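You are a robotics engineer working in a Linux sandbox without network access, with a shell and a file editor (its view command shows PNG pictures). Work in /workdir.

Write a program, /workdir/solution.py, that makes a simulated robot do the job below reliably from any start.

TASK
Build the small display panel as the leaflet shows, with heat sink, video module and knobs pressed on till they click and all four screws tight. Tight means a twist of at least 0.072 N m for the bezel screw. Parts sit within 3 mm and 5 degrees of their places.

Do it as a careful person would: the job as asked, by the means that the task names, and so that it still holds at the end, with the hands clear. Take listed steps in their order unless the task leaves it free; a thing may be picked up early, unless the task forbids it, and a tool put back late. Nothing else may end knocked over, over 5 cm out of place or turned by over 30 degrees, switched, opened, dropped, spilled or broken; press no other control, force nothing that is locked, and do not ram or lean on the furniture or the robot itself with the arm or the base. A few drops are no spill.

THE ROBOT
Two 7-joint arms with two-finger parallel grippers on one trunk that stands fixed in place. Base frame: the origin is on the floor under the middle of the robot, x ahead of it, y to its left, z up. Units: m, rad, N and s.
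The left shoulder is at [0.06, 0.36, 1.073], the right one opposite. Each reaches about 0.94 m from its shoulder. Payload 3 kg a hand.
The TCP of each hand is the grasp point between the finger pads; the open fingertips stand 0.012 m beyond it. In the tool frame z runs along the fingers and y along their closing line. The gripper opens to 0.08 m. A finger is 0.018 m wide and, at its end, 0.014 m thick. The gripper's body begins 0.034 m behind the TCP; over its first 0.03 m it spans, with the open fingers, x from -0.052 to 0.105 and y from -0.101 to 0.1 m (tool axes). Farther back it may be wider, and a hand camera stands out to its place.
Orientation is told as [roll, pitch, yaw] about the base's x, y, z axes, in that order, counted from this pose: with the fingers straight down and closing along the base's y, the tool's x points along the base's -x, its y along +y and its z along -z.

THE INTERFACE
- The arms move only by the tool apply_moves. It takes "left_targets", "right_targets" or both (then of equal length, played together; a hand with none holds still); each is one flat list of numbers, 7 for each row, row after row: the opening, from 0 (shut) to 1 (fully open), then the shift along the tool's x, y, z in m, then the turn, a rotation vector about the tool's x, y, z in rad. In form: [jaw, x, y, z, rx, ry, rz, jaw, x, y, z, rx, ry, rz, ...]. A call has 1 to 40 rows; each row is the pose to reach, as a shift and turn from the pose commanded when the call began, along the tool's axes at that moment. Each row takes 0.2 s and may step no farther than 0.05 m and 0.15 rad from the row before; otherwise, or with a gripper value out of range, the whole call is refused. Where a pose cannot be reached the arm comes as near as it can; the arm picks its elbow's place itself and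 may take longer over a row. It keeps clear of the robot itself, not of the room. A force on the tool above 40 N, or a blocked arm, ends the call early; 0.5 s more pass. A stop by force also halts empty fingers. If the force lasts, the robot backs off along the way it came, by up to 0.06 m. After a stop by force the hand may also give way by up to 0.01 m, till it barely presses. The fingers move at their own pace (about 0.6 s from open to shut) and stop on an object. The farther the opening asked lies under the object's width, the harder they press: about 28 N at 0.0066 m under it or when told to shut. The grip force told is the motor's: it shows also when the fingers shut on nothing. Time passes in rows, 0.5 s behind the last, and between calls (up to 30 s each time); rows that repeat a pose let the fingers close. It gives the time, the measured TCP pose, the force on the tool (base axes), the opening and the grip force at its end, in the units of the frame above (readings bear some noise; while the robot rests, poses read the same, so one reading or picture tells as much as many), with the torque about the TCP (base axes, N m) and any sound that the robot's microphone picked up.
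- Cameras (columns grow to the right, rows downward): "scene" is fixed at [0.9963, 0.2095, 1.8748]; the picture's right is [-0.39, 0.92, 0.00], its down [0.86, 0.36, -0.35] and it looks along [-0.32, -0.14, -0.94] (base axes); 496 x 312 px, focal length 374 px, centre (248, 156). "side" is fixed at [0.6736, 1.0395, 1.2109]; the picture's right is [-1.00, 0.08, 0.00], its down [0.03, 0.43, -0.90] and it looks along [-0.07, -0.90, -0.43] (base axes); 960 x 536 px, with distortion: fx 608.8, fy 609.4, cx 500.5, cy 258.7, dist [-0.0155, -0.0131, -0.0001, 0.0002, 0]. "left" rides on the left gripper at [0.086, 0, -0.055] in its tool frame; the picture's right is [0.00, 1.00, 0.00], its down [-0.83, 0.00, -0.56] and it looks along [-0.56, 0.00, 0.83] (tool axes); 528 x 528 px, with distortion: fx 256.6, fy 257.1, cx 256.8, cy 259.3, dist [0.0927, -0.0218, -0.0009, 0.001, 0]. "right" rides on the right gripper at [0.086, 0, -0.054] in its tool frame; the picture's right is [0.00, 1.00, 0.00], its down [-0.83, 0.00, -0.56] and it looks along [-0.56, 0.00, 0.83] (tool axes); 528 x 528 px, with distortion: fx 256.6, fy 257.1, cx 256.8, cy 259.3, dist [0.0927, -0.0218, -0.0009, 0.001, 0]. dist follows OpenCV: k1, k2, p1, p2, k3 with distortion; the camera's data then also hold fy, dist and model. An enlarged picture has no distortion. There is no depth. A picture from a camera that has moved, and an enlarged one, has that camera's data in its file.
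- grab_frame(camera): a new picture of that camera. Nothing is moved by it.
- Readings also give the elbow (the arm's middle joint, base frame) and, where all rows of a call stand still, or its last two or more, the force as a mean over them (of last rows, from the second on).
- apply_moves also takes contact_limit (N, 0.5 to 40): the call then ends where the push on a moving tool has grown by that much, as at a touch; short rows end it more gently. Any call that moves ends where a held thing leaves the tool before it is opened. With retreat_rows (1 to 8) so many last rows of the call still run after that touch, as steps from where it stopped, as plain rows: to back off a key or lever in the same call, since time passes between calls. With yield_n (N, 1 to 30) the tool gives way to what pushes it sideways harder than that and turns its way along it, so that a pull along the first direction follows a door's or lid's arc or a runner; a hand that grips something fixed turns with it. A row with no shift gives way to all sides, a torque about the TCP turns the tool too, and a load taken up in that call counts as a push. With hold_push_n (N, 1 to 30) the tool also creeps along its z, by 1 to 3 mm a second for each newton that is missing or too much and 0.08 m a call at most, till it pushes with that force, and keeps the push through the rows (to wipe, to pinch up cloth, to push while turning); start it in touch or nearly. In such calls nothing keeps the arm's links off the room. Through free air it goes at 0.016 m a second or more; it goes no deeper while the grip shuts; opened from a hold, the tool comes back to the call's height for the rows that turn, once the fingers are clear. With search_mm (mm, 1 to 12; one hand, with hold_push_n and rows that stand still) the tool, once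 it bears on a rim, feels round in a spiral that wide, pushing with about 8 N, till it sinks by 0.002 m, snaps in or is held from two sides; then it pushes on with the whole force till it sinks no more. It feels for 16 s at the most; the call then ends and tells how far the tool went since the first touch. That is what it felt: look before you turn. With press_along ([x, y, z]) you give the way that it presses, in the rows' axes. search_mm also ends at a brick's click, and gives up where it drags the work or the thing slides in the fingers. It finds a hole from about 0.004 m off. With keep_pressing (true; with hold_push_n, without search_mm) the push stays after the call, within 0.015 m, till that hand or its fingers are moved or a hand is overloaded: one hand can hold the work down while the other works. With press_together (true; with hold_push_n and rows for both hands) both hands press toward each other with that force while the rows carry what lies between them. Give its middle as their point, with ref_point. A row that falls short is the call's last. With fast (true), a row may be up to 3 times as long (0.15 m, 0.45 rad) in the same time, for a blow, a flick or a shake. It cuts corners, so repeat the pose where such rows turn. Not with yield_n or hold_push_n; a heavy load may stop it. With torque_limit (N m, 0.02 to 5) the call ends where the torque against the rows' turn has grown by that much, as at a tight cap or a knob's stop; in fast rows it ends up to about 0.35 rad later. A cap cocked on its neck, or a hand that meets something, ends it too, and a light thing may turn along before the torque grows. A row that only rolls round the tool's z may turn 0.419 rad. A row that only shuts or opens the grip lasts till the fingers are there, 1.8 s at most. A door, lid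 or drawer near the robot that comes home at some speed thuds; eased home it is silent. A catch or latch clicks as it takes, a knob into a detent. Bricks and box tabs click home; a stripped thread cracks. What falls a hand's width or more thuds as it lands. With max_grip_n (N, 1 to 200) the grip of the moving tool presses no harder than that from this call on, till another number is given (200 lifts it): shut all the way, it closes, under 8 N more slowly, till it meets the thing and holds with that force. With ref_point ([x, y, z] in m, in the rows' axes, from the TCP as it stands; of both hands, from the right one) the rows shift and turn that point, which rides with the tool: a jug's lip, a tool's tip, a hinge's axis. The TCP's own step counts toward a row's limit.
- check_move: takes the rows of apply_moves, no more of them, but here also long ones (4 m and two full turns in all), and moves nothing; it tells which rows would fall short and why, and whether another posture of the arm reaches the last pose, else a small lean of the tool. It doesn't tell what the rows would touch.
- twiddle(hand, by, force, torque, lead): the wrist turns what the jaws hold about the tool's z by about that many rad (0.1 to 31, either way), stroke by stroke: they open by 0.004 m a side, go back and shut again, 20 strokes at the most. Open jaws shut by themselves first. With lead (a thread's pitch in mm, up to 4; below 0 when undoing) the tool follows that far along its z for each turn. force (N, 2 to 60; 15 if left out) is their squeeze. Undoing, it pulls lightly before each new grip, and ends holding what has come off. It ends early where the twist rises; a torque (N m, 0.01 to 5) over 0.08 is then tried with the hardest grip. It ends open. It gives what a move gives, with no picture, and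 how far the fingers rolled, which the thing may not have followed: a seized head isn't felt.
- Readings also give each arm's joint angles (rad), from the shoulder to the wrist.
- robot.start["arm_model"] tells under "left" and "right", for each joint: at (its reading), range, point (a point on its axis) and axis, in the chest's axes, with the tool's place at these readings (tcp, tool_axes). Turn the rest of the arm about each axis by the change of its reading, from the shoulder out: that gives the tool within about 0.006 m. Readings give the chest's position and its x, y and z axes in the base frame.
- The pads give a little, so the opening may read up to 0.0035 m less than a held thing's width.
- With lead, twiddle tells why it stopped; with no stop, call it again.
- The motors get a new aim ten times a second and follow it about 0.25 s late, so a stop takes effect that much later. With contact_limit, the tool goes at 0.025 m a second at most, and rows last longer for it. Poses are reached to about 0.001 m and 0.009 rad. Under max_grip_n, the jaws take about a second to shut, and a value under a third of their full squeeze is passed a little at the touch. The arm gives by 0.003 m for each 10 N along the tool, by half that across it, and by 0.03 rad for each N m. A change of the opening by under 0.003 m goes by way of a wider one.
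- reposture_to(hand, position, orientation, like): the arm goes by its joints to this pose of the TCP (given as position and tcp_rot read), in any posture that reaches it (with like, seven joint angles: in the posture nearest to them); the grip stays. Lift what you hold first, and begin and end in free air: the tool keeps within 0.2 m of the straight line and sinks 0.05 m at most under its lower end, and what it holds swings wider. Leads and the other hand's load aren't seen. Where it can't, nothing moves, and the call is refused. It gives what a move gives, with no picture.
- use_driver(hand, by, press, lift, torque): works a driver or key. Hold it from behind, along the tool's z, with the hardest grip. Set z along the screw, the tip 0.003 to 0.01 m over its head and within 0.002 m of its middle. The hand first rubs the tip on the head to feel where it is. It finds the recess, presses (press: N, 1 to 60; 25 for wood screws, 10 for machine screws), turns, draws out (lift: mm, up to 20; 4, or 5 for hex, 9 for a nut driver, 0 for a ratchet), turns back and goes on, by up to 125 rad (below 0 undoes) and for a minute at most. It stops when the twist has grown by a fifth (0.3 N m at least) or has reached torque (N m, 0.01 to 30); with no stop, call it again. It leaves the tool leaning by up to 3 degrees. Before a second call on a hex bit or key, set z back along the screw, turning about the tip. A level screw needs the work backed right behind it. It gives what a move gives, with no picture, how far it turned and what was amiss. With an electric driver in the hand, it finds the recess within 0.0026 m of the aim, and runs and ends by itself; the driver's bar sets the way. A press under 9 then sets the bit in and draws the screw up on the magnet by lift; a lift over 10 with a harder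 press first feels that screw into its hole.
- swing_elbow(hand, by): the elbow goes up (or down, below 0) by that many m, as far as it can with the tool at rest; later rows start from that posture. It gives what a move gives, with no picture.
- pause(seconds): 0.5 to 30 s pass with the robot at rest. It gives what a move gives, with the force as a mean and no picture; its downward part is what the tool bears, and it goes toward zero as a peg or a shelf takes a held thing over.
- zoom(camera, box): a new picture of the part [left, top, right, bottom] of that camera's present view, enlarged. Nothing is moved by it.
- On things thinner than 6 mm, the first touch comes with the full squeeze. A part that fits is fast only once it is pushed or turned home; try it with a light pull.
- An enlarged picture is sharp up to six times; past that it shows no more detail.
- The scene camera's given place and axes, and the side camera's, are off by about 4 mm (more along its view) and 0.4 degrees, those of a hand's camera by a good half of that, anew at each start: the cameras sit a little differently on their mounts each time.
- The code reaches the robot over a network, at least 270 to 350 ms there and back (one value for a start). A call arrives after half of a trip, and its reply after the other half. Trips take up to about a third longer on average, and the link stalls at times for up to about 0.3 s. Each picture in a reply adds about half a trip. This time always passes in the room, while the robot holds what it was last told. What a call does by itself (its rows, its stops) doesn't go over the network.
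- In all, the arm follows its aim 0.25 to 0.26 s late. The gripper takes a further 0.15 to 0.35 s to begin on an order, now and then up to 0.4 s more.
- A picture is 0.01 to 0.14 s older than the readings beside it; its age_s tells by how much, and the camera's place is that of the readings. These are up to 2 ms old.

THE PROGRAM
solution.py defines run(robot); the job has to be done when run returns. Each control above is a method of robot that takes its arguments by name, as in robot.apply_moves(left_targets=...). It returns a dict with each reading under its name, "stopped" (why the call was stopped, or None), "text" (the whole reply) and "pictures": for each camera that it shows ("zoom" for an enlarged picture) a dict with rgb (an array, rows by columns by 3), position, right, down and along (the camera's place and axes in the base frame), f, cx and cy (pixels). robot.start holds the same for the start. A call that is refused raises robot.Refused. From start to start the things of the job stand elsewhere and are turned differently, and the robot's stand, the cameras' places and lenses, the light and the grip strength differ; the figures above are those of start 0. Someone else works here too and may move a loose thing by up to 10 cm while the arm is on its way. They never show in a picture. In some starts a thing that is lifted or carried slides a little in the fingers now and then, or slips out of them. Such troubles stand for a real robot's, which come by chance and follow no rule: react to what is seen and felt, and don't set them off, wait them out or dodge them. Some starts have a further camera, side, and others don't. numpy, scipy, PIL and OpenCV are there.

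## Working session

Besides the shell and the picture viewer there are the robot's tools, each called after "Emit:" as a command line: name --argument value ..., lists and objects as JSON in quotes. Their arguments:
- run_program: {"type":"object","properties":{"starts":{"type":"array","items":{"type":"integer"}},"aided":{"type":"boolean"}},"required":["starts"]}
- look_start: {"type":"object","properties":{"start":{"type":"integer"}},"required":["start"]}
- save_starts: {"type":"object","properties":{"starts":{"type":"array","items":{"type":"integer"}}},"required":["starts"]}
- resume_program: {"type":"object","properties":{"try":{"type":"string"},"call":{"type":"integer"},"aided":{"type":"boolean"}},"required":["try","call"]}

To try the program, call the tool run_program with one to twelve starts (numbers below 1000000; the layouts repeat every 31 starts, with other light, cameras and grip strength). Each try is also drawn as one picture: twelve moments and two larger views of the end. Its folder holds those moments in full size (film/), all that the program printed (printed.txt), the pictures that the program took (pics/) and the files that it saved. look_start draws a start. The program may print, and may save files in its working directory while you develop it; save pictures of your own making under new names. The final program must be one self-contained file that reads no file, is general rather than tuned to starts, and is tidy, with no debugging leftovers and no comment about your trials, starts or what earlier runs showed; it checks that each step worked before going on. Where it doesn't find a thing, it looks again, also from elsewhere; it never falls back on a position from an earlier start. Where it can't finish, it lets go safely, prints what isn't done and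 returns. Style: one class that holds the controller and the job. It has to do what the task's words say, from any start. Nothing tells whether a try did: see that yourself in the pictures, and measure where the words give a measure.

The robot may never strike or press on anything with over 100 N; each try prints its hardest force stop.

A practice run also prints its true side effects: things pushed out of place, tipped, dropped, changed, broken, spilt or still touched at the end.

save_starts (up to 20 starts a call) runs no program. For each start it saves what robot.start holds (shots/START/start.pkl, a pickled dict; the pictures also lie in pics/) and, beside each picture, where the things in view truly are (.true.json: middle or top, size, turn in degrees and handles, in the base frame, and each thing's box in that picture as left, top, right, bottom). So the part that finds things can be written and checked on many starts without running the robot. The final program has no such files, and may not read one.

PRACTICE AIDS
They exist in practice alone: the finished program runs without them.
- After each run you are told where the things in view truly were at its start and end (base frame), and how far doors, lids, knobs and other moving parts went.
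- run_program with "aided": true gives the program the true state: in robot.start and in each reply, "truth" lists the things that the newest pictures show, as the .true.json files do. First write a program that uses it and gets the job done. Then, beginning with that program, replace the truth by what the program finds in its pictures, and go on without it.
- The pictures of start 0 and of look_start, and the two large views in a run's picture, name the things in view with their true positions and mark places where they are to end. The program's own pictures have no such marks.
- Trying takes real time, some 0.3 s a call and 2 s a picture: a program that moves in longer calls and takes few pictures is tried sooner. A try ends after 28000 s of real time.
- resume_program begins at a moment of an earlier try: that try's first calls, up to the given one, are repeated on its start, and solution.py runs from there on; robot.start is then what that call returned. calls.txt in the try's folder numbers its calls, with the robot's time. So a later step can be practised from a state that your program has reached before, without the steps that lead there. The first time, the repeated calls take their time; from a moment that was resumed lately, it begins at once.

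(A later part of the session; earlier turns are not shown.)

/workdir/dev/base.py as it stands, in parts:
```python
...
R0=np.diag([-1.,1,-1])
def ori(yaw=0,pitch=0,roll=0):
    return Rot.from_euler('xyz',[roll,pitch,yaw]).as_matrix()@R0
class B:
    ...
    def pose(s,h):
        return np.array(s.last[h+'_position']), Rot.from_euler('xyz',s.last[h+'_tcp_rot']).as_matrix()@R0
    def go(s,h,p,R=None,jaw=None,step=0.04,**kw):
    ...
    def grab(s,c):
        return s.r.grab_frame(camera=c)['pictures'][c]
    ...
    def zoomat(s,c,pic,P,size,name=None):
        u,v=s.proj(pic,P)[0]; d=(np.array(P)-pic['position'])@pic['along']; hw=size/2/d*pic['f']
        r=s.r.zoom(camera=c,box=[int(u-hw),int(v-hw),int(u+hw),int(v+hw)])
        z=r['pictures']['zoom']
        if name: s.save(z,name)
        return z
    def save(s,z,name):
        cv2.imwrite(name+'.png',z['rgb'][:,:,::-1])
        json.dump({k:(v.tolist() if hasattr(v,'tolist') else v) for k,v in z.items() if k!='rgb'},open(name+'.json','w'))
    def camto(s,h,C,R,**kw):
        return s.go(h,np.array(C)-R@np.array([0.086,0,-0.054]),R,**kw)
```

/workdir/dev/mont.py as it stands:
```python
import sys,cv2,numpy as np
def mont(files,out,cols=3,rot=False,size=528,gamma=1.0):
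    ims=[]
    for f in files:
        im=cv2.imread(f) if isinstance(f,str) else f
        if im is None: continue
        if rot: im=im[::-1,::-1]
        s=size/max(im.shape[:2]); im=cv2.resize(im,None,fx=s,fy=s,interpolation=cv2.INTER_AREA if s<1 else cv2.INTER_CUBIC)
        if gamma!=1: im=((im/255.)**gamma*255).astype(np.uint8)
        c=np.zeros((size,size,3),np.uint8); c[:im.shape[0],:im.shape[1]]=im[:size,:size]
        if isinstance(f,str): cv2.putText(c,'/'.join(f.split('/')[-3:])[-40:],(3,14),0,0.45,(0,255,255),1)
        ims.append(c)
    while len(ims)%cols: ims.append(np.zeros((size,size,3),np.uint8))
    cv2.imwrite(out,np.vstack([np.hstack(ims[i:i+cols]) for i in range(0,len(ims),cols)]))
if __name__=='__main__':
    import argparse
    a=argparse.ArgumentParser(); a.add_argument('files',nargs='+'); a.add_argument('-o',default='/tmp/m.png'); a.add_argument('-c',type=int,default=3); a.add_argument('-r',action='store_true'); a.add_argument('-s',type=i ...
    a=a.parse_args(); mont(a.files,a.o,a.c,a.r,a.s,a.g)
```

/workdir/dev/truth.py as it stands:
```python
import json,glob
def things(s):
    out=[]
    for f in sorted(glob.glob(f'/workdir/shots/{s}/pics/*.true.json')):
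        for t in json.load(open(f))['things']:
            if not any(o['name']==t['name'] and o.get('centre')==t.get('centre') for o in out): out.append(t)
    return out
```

View /tmp/m1.png

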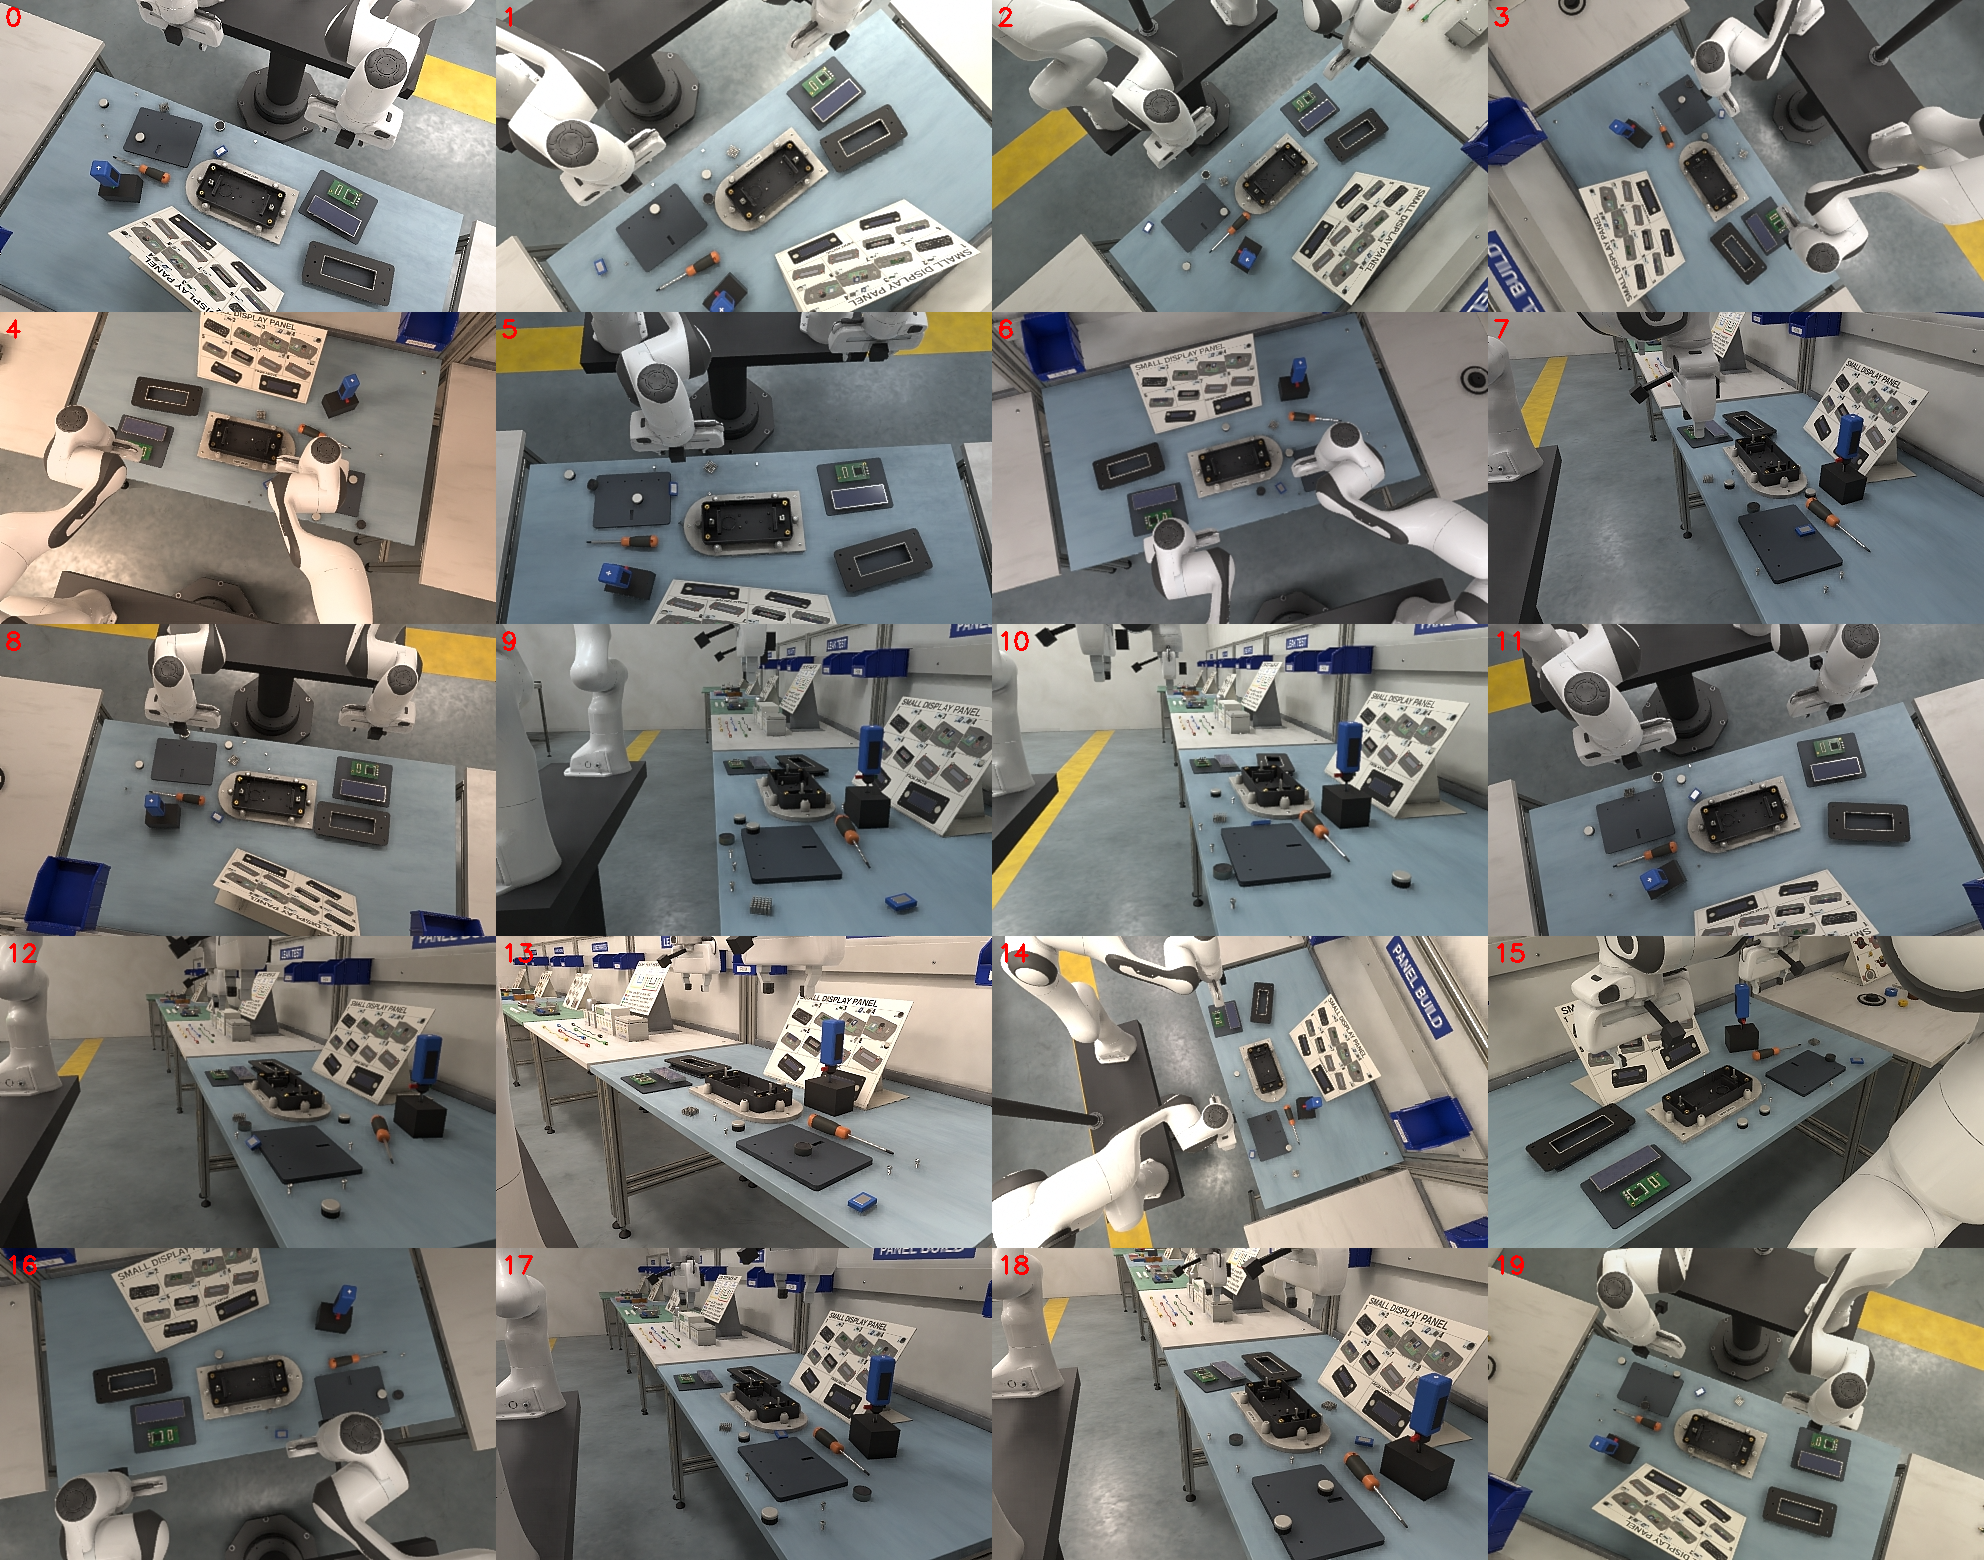

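```bash
cd /workdir; python3 - <<'EOF'
import sys; sys.path.insert(0,'dev')
from truth import *
from base import *
np.set_printoptions(precision=4,suppress=True,linewidth=200)
for s in range(20):
    d=pickle.load(open(f'shots/{s}/start.pkl','rb'))
    o=[]
    for h in('left','right'):
        p=np.array(d[h+'_position']);R=Rot.from_euler('xyz',d[h+'_tcp_rot']).as_matrix()@R0;c=d['pictures'][h]
        o.append(f"{p} {d[h+'_tcp_rot']}" )
    print(s,d['chest position'],d['arm_model']['left']['point'][0],*o, R.T@(c['position']-p),R.T@c['along'],c['f'],c['cx'],c['cy'],c.get('dist'),c.get('model'),c['rgb'].shape,'side' in d['pictures'], d['right_gripper_width'])
EOF
```

```text
0 [0.0001, 0.0001, 1.0732] [0.06, 0.36, 0.0] [0.5829 0.2852 1.0698] [0.0, 0.0, 0.0] [ 0.5011 -0.1621  1.0926] [0.0, 0.0, 0.0] [ 0.0858  0.0001 -0.0542] [-0.56    0.      0.8285] 256.6 256.8 259.3 [ 0.0927 -0.0218 -0.0009  0.001   0.    ] radial (528, 528, 3) True 0.0802
1 [0.0, 0.0, 1.073] [0.06, 0.36, 0.0] [0.5777 0.3512 1.0719] [0.0, 0.0, 0.0] [ 0.56   -0.1761  1.0811] [0.0, 0.0, 0.0] [ 0.0861  0.0002 -0.0547] [-0.5618  0.      0.8273] 256.6 256.8 259.3 [ 0.0927 -0.0218 -0.0009  0.001   0.    ] radial (528, 528, 3) True 0.0798
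2 [0.0, -0.0001, 1.0731] [0.06, 0.36, 0.0] [0.6072 0.2876 1.0547] [0.0, 0.0, 0.0] [ 0.4714 -0.2451  1.0693] [0.0, 0.0, 0.0] [ 0.0854  0.0003 -0.0547] [-0.5632 -0.0004  0.8263] 256.6 256.8 259.3 [ 0.0927 -0.0218 -0.0009  0.001   0.    ] radial (528, 528, 3) True 0.0802
3 [-0.0, 0.0, 1.073] [0.06, 0.36, 0.0] [0.5822 0.3361 1.0179] [0.0, 0.0, 0.0] [ 0.5406 -0.1771  1.029 ] [0.0, 0.0, 0.0] [ 0.0854 -0.0004 -0.0544] [-0.5623  0.002   0.827 ] 256.6 256.8 259.3 [ 0.0927 -0.0218 -0.0009  0.001   0.    ] radial (528, 528, 3) True 0.08
4 [0.0, 0.0001, 1.0729] [0.06, 0.36, 0.0] [0.5417 0.3343 1.0609] [0.0, 0.0, 0.0] [ 0.6185 -0.2308  1.0061] [0.0, 0.0, 0.0] [ 0.0855 -0.0002 -0.0544] [-0.5616 -0.0001  0.8274] 256.6 256.8 259.3 [ 0.0927 -0.0218 -0.0009  0.001   0.    ] radial (528, 528, 3) True 0.0799
5 [-0.0002, 0.0001, 1.0729] [0.06, 0.36, 0.0] [0.4335 0.3419 1.0855] [0.0, 0.0, 0.0] [ 0.6232 -0.1081  1.0149] [0.0, 0.0, 0.0] [ 0.0854  0.0003 -0.0545] [-0.5617  0.0002  0.8274] 256.6 256.8 259.3 [ 0.0927 -0.0218 -0.0009  0.001   0.    ] radial (528, 528, 3) True 0.0796
6 [0.0, 0.0, 1.0731] [0.06, 0.36, 0.0] [0.4635 0.3085 1.0438] [0.0, 0.0, 0.0] [ 0.5844 -0.1433  1.0318] [0.0, 0.0, 0.0] [ 0.0858  0.0003 -0.0546] [-0.5628  0.0016  0.8267] 256.6 256.8 259.3 [ 0.0927 -0.0218 -0.0009  0.001   0.    ] radial (528, 528, 3) True 0.0801
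7 [-0.0001, -0.0001, 1.0731] [0.06, 0.36, 0.0] [0.4839 0.3624 1.0779] [0.0, 0.0, 0.0] [ 0.5237 -0.1554  1.0271] [0.0, 0.0, 0.0] [ 0.0855 -0.0003 -0.0544] [-0.5642 -0.0016  0.8256] 256.6 256.8 259.3 [ 0.0927 -0.0218 -0.0009  0.001   0.    ] radial (528, 528, 3) True 0.0799
8 [-0.0002, 0.0001, 1.0731] [0.06, 0.36, 0.0] [0.5263 0.303  1.0416] [0.0, 0.0, 0.0] [ 0.6049 -0.2259  1.0813] [0.0, 0.0, 0.002] [ 0.0856 -0.0002 -0.0547] [-0.562  -0.0003  0.8271] 256.6 256.8 259.3 [ 0.0927 -0.0218 -0.0009  0.001   0.    ] radial (528, 528, 3) True 0.08
9 [0.0001, 0.0001, 1.073] [0.06, 0.36, 0.0] [0.5436 0.1931 1.0588] [0.0, 0.0, 0.0] [ 0.4999 -0.2178  1.0816] [0.0, 0.0, 0.0] [ 0.0855  0.     -0.0546] [-0.5624  0.001   0.8269] 256.6 256.8 259.3 [ 0.0927 -0.0218 -0.0009  0.001   0.    ] radial (528, 528, 3) True 0.0797
10 [0.0001, -0.0, 1.0729] [0.06, 0.36, 0.0] [0.5425 0.3828 1.0126] [0.0, 0.0, 0.0] [ 0.409  -0.0352  1.0677] [0.0, 0.0, 0.0] [ 0.0858 -0.0002 -0.0546] [-0.5624  0.0009  0.8269] 256.6 256.8 259.3 [ 0.0927 -0.0218 -0.0009  0.001   0.    ] radial (528, 528, 3) True 0.08
11 [-0.0001, 0.0, 1.0729] [0.06, 0.36, 0.0] [0.5858 0.3446 1.0422] [0.0, 0.0, 0.0] [ 0.584  -0.1277  1.0898] [0.0, 0.0, 0.0] [ 0.0856 -0.0005 -0.0546] [-0.564   0.0002  0.8258] 256.6 256.8 259.3 [ 0.0927 -0.0218 -0.0009  0.001   0.    ] radial (528, 528, 3) True 0.0803
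12 [0.0001, 0.0001, 1.073] [0.06, 0.36, 0.0] [0.6359 0.2347 1.0017] [0.0, 0.0, 0.0] [ 0.5629 -0.3201  1.069 ] [0.0, 0.0, 0.0] [ 0.0853 -0.0002 -0.0545] [-0.5628 -0.0004  0.8266] 256.6 256.8 259.3 [ 0.0927 -0.0218 -0.0009  0.001   0.    ] radial (528, 528, 3) True 0.08
13 [0.0001, -0.0001, 1.0732] [0.06, 0.36, 0.0] [0.6541 0.1696 1.0339] [0.0, 0.0, 0.0] [ 0.5269 -0.3384  1.0589] [0.0, 0.0, 0.0] [ 0.0859  0.     -0.0545] [-0.5621  0.      0.8271] 256.6 256.8 259.3 [ 0.0927 -0.0218 -0.0009  0.001   0.    ] radial (528, 528, 3) True 0.0799
14 [0.0, 0.0001, 1.0731] [0.06, 0.36, 0.0] [0.5942 0.2801 1.0807] [0.0, 0.0, 0.0] [ 0.4689 -0.2423  1.0087] [0.0, 0.0, 0.0] [ 0.0857  0.     -0.0547] [-0.5621  0.0008  0.827 ] 256.6 256.8 259.3 [ 0.0927 -0.0218 -0.0009  0.001   0.    ] radial (528, 528, 3) True 0.08
15 [-0.0001, 0.0, 1.0731] [0.06, 0.36, 0.0] [0.5114 0.3697 1.1006] [0.0, 0.0, 0.0] [ 0.6789 -0.1252  1.0441] [0.0, 0.0, 0.0] [ 0.0857  0.0002 -0.0545] [-0.5617  0.0007  0.8273] 256.6 256.8 259.3 [ 0.0927 -0.0218 -0.0009  0.001   0.    ] radial (528, 528, 3) True 0.0798
16 [0.0001, -0.0001, 1.0731] [0.06, 0.36, 0.0] [0.483  0.3314 1.0085] [0.0, 0.0, 0.0] [ 0.5065 -0.1576  1.0246] [0.0, 0.0, 0.0] [ 0.0853 -0.0003 -0.0543] [-0.5627  0.0013  0.8267] 256.6 256.8 259.3 [ 0.0927 -0.0218 -0.0009  0.001   0.    ] radial (528, 528, 3) True 0.08
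17 [0.0001, -0.0, 1.0729] [0.06, 0.36, 0.0] [0.5066 0.2346 1.053 ] [0.0, 0.0, 0.0] [ 0.5974 -0.241   1.1059] [0.0, 0.0, 0.0] [ 0.0855 -0.0001 -0.0546] [-0.5623  0.0007  0.827 ] 256.6 256.8 259.3 [ 0.0927 -0.0218 -0.0009  0.001   0.    ] radial (528, 528, 3) True 0.0799
18 [-0.0, -0.0, 1.0731] [0.06, 0.36, 0.0] [0.5878 0.2074 1.0183] [0.0, 0.0, 0.0] [ 0.6337 -0.2772  1.0803] [0.0, 0.0, 0.0] [ 0.0859  0.0002 -0.0546] [-0.562   0.0006  0.8272] 256.6 256.8 259.3 [ 0.0927 -0.0218 -0.0009  0.001   0.    ] radial (528, 528, 3) True 0.08
19 [0.0, 0.0001, 1.0729] [0.06, 0.36, 0.0] [0.5556 0.3915 1.0503] [0.0, 0.0, 0.0] [ 0.5442 -0.0993  1.1024] [0.0, 0.0, 0.0] [ 0.0856  0.     -0.0546] [-0.5625 -0.0002  0.8268] 256.6 256.8 259.3 [ 0.0927 -0.0218 -0.0009  0.001   0.    ] radial (528, 528, 3) True 0.0799
```

```bash
cd /workdir; cat >> dev/base.py <<'EOF'
    def view(s,h,T,dist,yaw,pitch,off=0.0,roll=0):
        R=ori(yaw,pitch,roll); a=0.597-off
        ax=R@np.array([-np.sin(a),0,np.cos(a)])
        return s.camto(h,np.array(T)-ax*dist,R)
    def chk(s,h,p,R):
        p0,Ra=s.pose(h)
        d=Ra.T@(np.array(p)-p0); w=Rot.from_matrix(Ra.T@R).as_rotvec()
        return s.r.check_move(**{h+'_targets':[1.0]+[float(x) for x in (*d,*w)]})['text']
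EOF
cat dev/base.py > solution.py; cat >> solution.py <<'EOF'
def run(robot):
    b=B(robot)
    for z in (0.76,0.98):
        for pitch in (0,-0.3,-0.6):
            print(z,pitch,b.chk('right',[1.06,-0.36,z],ori(0,pitch)))
    for x in (0.84,0.85,0.86,0.87):
        print(x,b.chk('right',[x,-0.36,0.98],ori(0,0)))
    sp=robot.start['pictures']['side']
    b.zoomat('side',sp,[0.864,-0.252,0.86],0.26,'drv_s')
    b.go('left',[0.62,0.45,0.95],ori(0,0))
    b.zoomat('side',sp,[0.60,0.45,1.02],0.26,'grip0')
    b.go('left',[0.62,0.45,0.95],ori(1.5,0),jaw=0.4)
    b.zoomat('side',sp,[0.62,0.45,1.02],0.26,'grip1')
    b.go('left',[0.62,0.45,1.2],ori(1.5,0),jaw=0.4)
    b.save(b.r.zoom(camera='side',box=[400,0,720,180])['pictures']['zoom'],'grip2')
    b.go('left',[0.62,0.3,1.05],ori(0,0),jaw=1)
    H=[0.745,0.09,0.79]
    data=[]
    for h,views in (('left',[(0.3,0,0.0,0.3),(0.3,-1.2,0.0,0.3),(0.32,0.9,-0.1,0.3),(0.24,-0.3,0.1,0.3),(0.3,-0.3,-0.4,0.3),(0.4,-0.3,0.2,0.2)]),('right',[(0.3,0.3,-0.2,0.3),(0.3,1.4,-0.2,0.3),(0.32,-0.4,-0.3,0.3),(0.3,0.6,-0.5,0.3)])):
        for i,(d,y,p,o) in enumerate(views):
            r=b.view(h,H,d,y,p,o)
            pic=b.grab(h); b.save(pic,f'c_{h}{i}')
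            b.zoomat(h,pic,H,0.30,f'cz_{h}{i}')
            print(h,i,r[h+'_position'],r[h+'_tcp_rot'],r[h+'_joint angles'])
            data.append({k:v for k,v in r.items() if k not in('pictures','truth')})
        if h=='left': b.go('left',[0.55,0.4,1.08],ori(0,0))
    pickle.dump(data,open('data.pkl','wb'))
    D=[0.864,-0.252,0.88]
    b.go('right',[0.6,-0.2,1.08],ori(0,0))
    for i,(d,y,p,o) in enumerate([(0.3,0,-0.5,0.2),(0.3,0.9,-0.5,0.2),(0.28,0,-0.1,0.3)]):
        b.view('right',D,d,y,p,o)
        pic=b.grab('right'); b.zoomat('right',pic,D,0.22,f'drv{i}')
    r=robot.grab_frame(camera='right'); print(list(r.keys()))
EOF
```

```text
(no output)
```

Emit:
run_program --starts '[0]' --aided true

```text
start 0: the program ran to its end; ended at 75 s after 60 calls; force stops 0; side effects: none; picture: runs/004_start0/film.png
truly, at the start (base frame, m): main board middle [0.611, 0.381, 0.758], turned -98.0 degrees; round speaker middle [0.551, -0.069, 0.747], turned -165.0 degrees; display module middle [0.69, 0.371, 0.758], turned -98.0 degrees; panel bezel middle [0.83, 0.459, 0.762], turned -84.0 degrees; heat sink middle [0.561, -0.269, 0.752], turned -49.0 degrees; video module middle [0.631, -0.03, 0.747], turned -123.0 degrees; bezel screw middle [0.701, -0.425, 0.748], turned -65.0 degrees; bezel screw middle [0.557, 0.061, 0.748], turned 27.0 degrees; bezel screw middle [0.73, -0.394, 0.748], turned -153.0 degrees; bezel screw middle [0.554, -0.379, 0.748], turned 143.0 degrees; control knob middle [0.693, -0.285, 0.76], turned 97.0 degrees; control knob middle [0.628, -0.463, 0.749], turned -59.0 degrees; display rest middle [0.65, 0.376, 0.746], turned -98.0 degrees; small parts board middle [0.657, -0.224, 0.745], turned -83.0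 degrees; panel housing middle [0.745, 0.09, 0.784], turned -90.0 degrees; electric cross screwdriver middle [0.864, -0.252, 0.899], turned -71.0 degrees
truly, at the end (base frame, m): main board middle [0.611, 0.381, 0.758], turned -98.0 degrees; round speaker middle [0.551, -0.069, 0.747], turned -165.0 degrees; display module middle [0.69, 0.371, 0.758], turned -98.0 degrees; panel bezel middle [0.83, 0.459, 0.762], turned -84.0 degrees; heat sink middle [0.561, -0.269, 0.752], turned -49.0 degrees; video module middle [0.631, -0.03, 0.747], turned -123.0 degrees; bezel screw middle [0.557, 0.061, 0.748], turned 27.0 degrees; bezel screw middle [0.73, -0.394, 0.748], turned -153.0 degrees; control knob middle [0.693, -0.285, 0.76], turned 97.0 degrees; control knob middle [0.628, -0.463, 0.749], turned -59.0 degrees; electric cross screwdriver middle [0.864, -0.252, 0.899], turned -71.0 degrees; way bar (green end pushed in: it drives in; red: o middle [0.859, -0.253, 0.848], slid to 0.005 (shut -0.005, open 0.005); electric cross screwdriver shaft middle [0.864, -0.252, 0.795], turned to 0.0 degrees (shut 0.0, open 360.0); tool block middle [0.865, -0.252, 0.775], turned -71.0 degrees; gaskets bin middle [1.163, -0.37, 1.103], turned -90.0 degrees; cross screwdriver middle [0.782, -0.24, 0.755], turned -90.0 degrees
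truly, parts that move: way bar (green end pushed in: it drives in; red: o slides from -5 (shut) to 5 (open) mm: 5 at the start, 5 to 5 on the way, 5 at the end; electric cross screwdriver shaft turns from 0 (shut) to 360 (open) degrees: 0 at the start, 0 to 0 on the way, 0 at the end
0.76 0 right hand would fall short: row 1 (row 1: the arm is stretched; short by 0.238 m and 0.0 rad; no clear posture reaches the last pose from here)
0.76 -0.3 right hand would fall short: row 1 (row 1: the arm is stretched; short by 0.187 m and 0.087 rad; no clear posture reaches the last pose from here)
0.76 -0.6 right hand would fall short: row 1 (row 1: the arm is stretched; short by 0.14 m and 0.122 rad; no clear posture reaches the last pose from here)
0.98 0 right hand would fall short: row 1 (row 1: the arm is stretched; short by 0.231 m and 0.0 rad; no clear posture reaches the last pose from here)
0.98 -0.3 right hand would fall short: row 1 (row 1: the arm is stretched; short by 0.177 m and 0.087 rad; no clear posture reaches the last pose from here)
0.98 -0.6 right hand would fall short: row 1 (row 1: the arm is stretched; short by 0.121 m and 0.122 rad; no clear posture reaches the last pose from here)
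0.84 every row is in reach
0.85 every row is in reach
0.86 every row is in reach
0.87 right hand would fall short: row 1 (row 1: the arm is stretched; short by 0.014 m and 0.0 rad; no clear posture reaches the last pose from here; it does with the tool turned by [0.367, -0.367, 0.0] rad about the base axes)
left 0 [0.7427, 0.0908, 1.022] [0.007, 0.002, 0.004] [0.368, 0.648, 0.014, 1.251, -0.016, 1.246, 0.387]
left 1 [0.7442, 0.0908, 1.0233] [0.003, -0.002, -1.206] [0.232, 0.656, 0.206, 1.25, -0.133, 1.244, -0.766]
left 2 [0.725, 0.0639, 1.04] [0.004, -0.098, 0.906] [0.539, 0.599, -0.136, 1.299, -0.019, 1.227, 1.339]
left 3 [0.7764, 0.0806, 0.9625] [-0.005, 0.098, -0.307] [0.33, 0.983, 0.082, 0.808, -0.058, 1.449, 0.084]
left 4 [0.658, 0.1157, 1.004] [0.004, -0.403, -0.3] [0.321, 0.216, 0.068, 2.11, -0.129, 0.415, 0.192]
left 5 [0.7359, 0.0925, 1.107] [0.002, 0.164, -0.302] [0.351, 0.951, 0.077, 0.48, -0.051, 1.876, 0.087]
right 0 [0.6989, 0.0769, 1.0168] [-0.002, -0.197, 0.302] [0.48, 0.682, 0.188, 1.271, -0.213, 1.018, 0.41]
right 1 [0.737, 0.0405, 1.0195] [-0.002, -0.208, 1.403] [0.236, 0.822, 0.443, 1.077, -0.176, 1.162, -0.819]
right 2 [0.6699, 0.1222, 1.0276] [-0.002, -0.298, -0.405] [0.738, 0.735, -0.017, 1.138, -0.283, 1.157, 1.23]
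right 3 [0.6514, 0.0264, 0.9935] [-0.011, -0.503, 0.606] [0.319, 0.393, 0.262, 1.941, -0.243, 0.325, 0.143]
['stopped', 'text', 'taken', 'truth', 'pictures']
```

```bash
cd /workdir; cd runs/004_start0; cat printed.txt;  python3 ../../dev/mont.py drv0.png drv1.png drv2.png -r -g 0.8 -o /tmp/m1.png; python3 -c "
import cv2,numpy as np
i=[cv2.imread(n+'.png') for n in ('drv_s','grip0','grip1','grip2')]
cv2.imwrite('/tmp/m2.png',np.vstack([np.hstack([a[:536] for a in i[:2]]),np.hstack([a[:536] for a in i[2:]])]))"; python3 ../../dev/mont.py cz_*.png -c 5 -s 380 -o /tmp/m3.png
```

```text
0.76 0 right hand would fall short: row 1 (row 1: the arm is stretched; short by 0.238 m and 0.0 rad; no clear posture reaches the last pose from here)
0.76 -0.3 right hand would fall short: row 1 (row 1: the arm is stretched; short by 0.187 m and 0.087 rad; no clear posture reaches the last pose from here)
0.76 -0.6 right hand would fall short: row 1 (row 1: the arm is stretched; short by 0.14 m and 0.122 rad; no clear posture reaches the last pose from here)
0.98 0 right hand would fall short: row 1 (row 1: the arm is stretched; short by 0.231 m and 0.0 rad; no clear posture reaches the last pose from here)
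0.98 -0.3 right hand would fall short: row 1 (row 1: the arm is stretched; short by 0.177 m and 0.087 rad; no clear posture reaches the last pose from here)
0.98 -0.6 right hand would fall short: row 1 (row 1: the arm is stretched; short by 0.121 m and 0.122 rad; no clear posture reaches the last pose from here)
0.84 every row is in reach
0.85 every row is in reach
0.86 every row is in reach
0.87 right hand would fall short: row 1 (row 1: the arm is stretched; short by 0.014 m and 0.0 rad; no clear posture reaches the last pose from here; it does with the tool turned by [0.367, -0.367, 0.0] rad about the base axes)
left 0 [0.7427, 0.0908, 1.022] [0.007, 0.002, 0.004] [0.368, 0.648, 0.014, 1.251, -0.016, 1.246, 0.387]
left 1 [0.7442, 0.0908, 1.0233] [0.003, -0.002, -1.206] [0.232, 0.656, 0.206, 1.25, -0.133, 1.244, -0.766]
left 2 [0.725, 0.0639, 1.04] [0.004, -0.098, 0.906] [0.539, 0.599, -0.136, 1.299, -0.019, 1.227, 1.339]
left 3 [0.7764, 0.0806, 0.9625] [-0.005, 0.098, -0.307] [0.33, 0.983, 0.082, 0.808, -0.058, 1.449, 0.084]
left 4 [0.658, 0.1157, 1.004] [0.004, -0.403, -0.3] [0.321, 0.216, 0.068, 2.11, -0.129, 0.415, 0.192]
left 5 [0.7359, 0.0925, 1.107] [0.002, 0.164, -0.302] [0.351, 0.951, 0.077, 0.48, -0.051, 1.876, 0.087]
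right 0 [0.6989, 0.0769, 1.0168] [-0.002, -0.197, 0.302] [0.48, 0.682, 0.188, 1.271, -0.213, 1.018, 0.41]
right 1 [0.737, 0.0405, 1.0195] [-0.002, -0.208, 1.403] [0.236, 0.822, 0.443, 1.077, -0.176, 1.162, -0.819]
right 2 [0.6699, 0.1222, 1.0276] [-0.002, -0.298, -0.405] [0.738, 0.735, -0.017, 1.138, -0.283, 1.157, 1.23]
right 3 [0.6514, 0.0264, 0.9935] [-0.011, -0.503, 0.606] [0.319, 0.393, 0.262, 1.941, -0.243, 0.325, 0.143]
['stopped', 'text', 'taken', 'truth', 'pictures']
```

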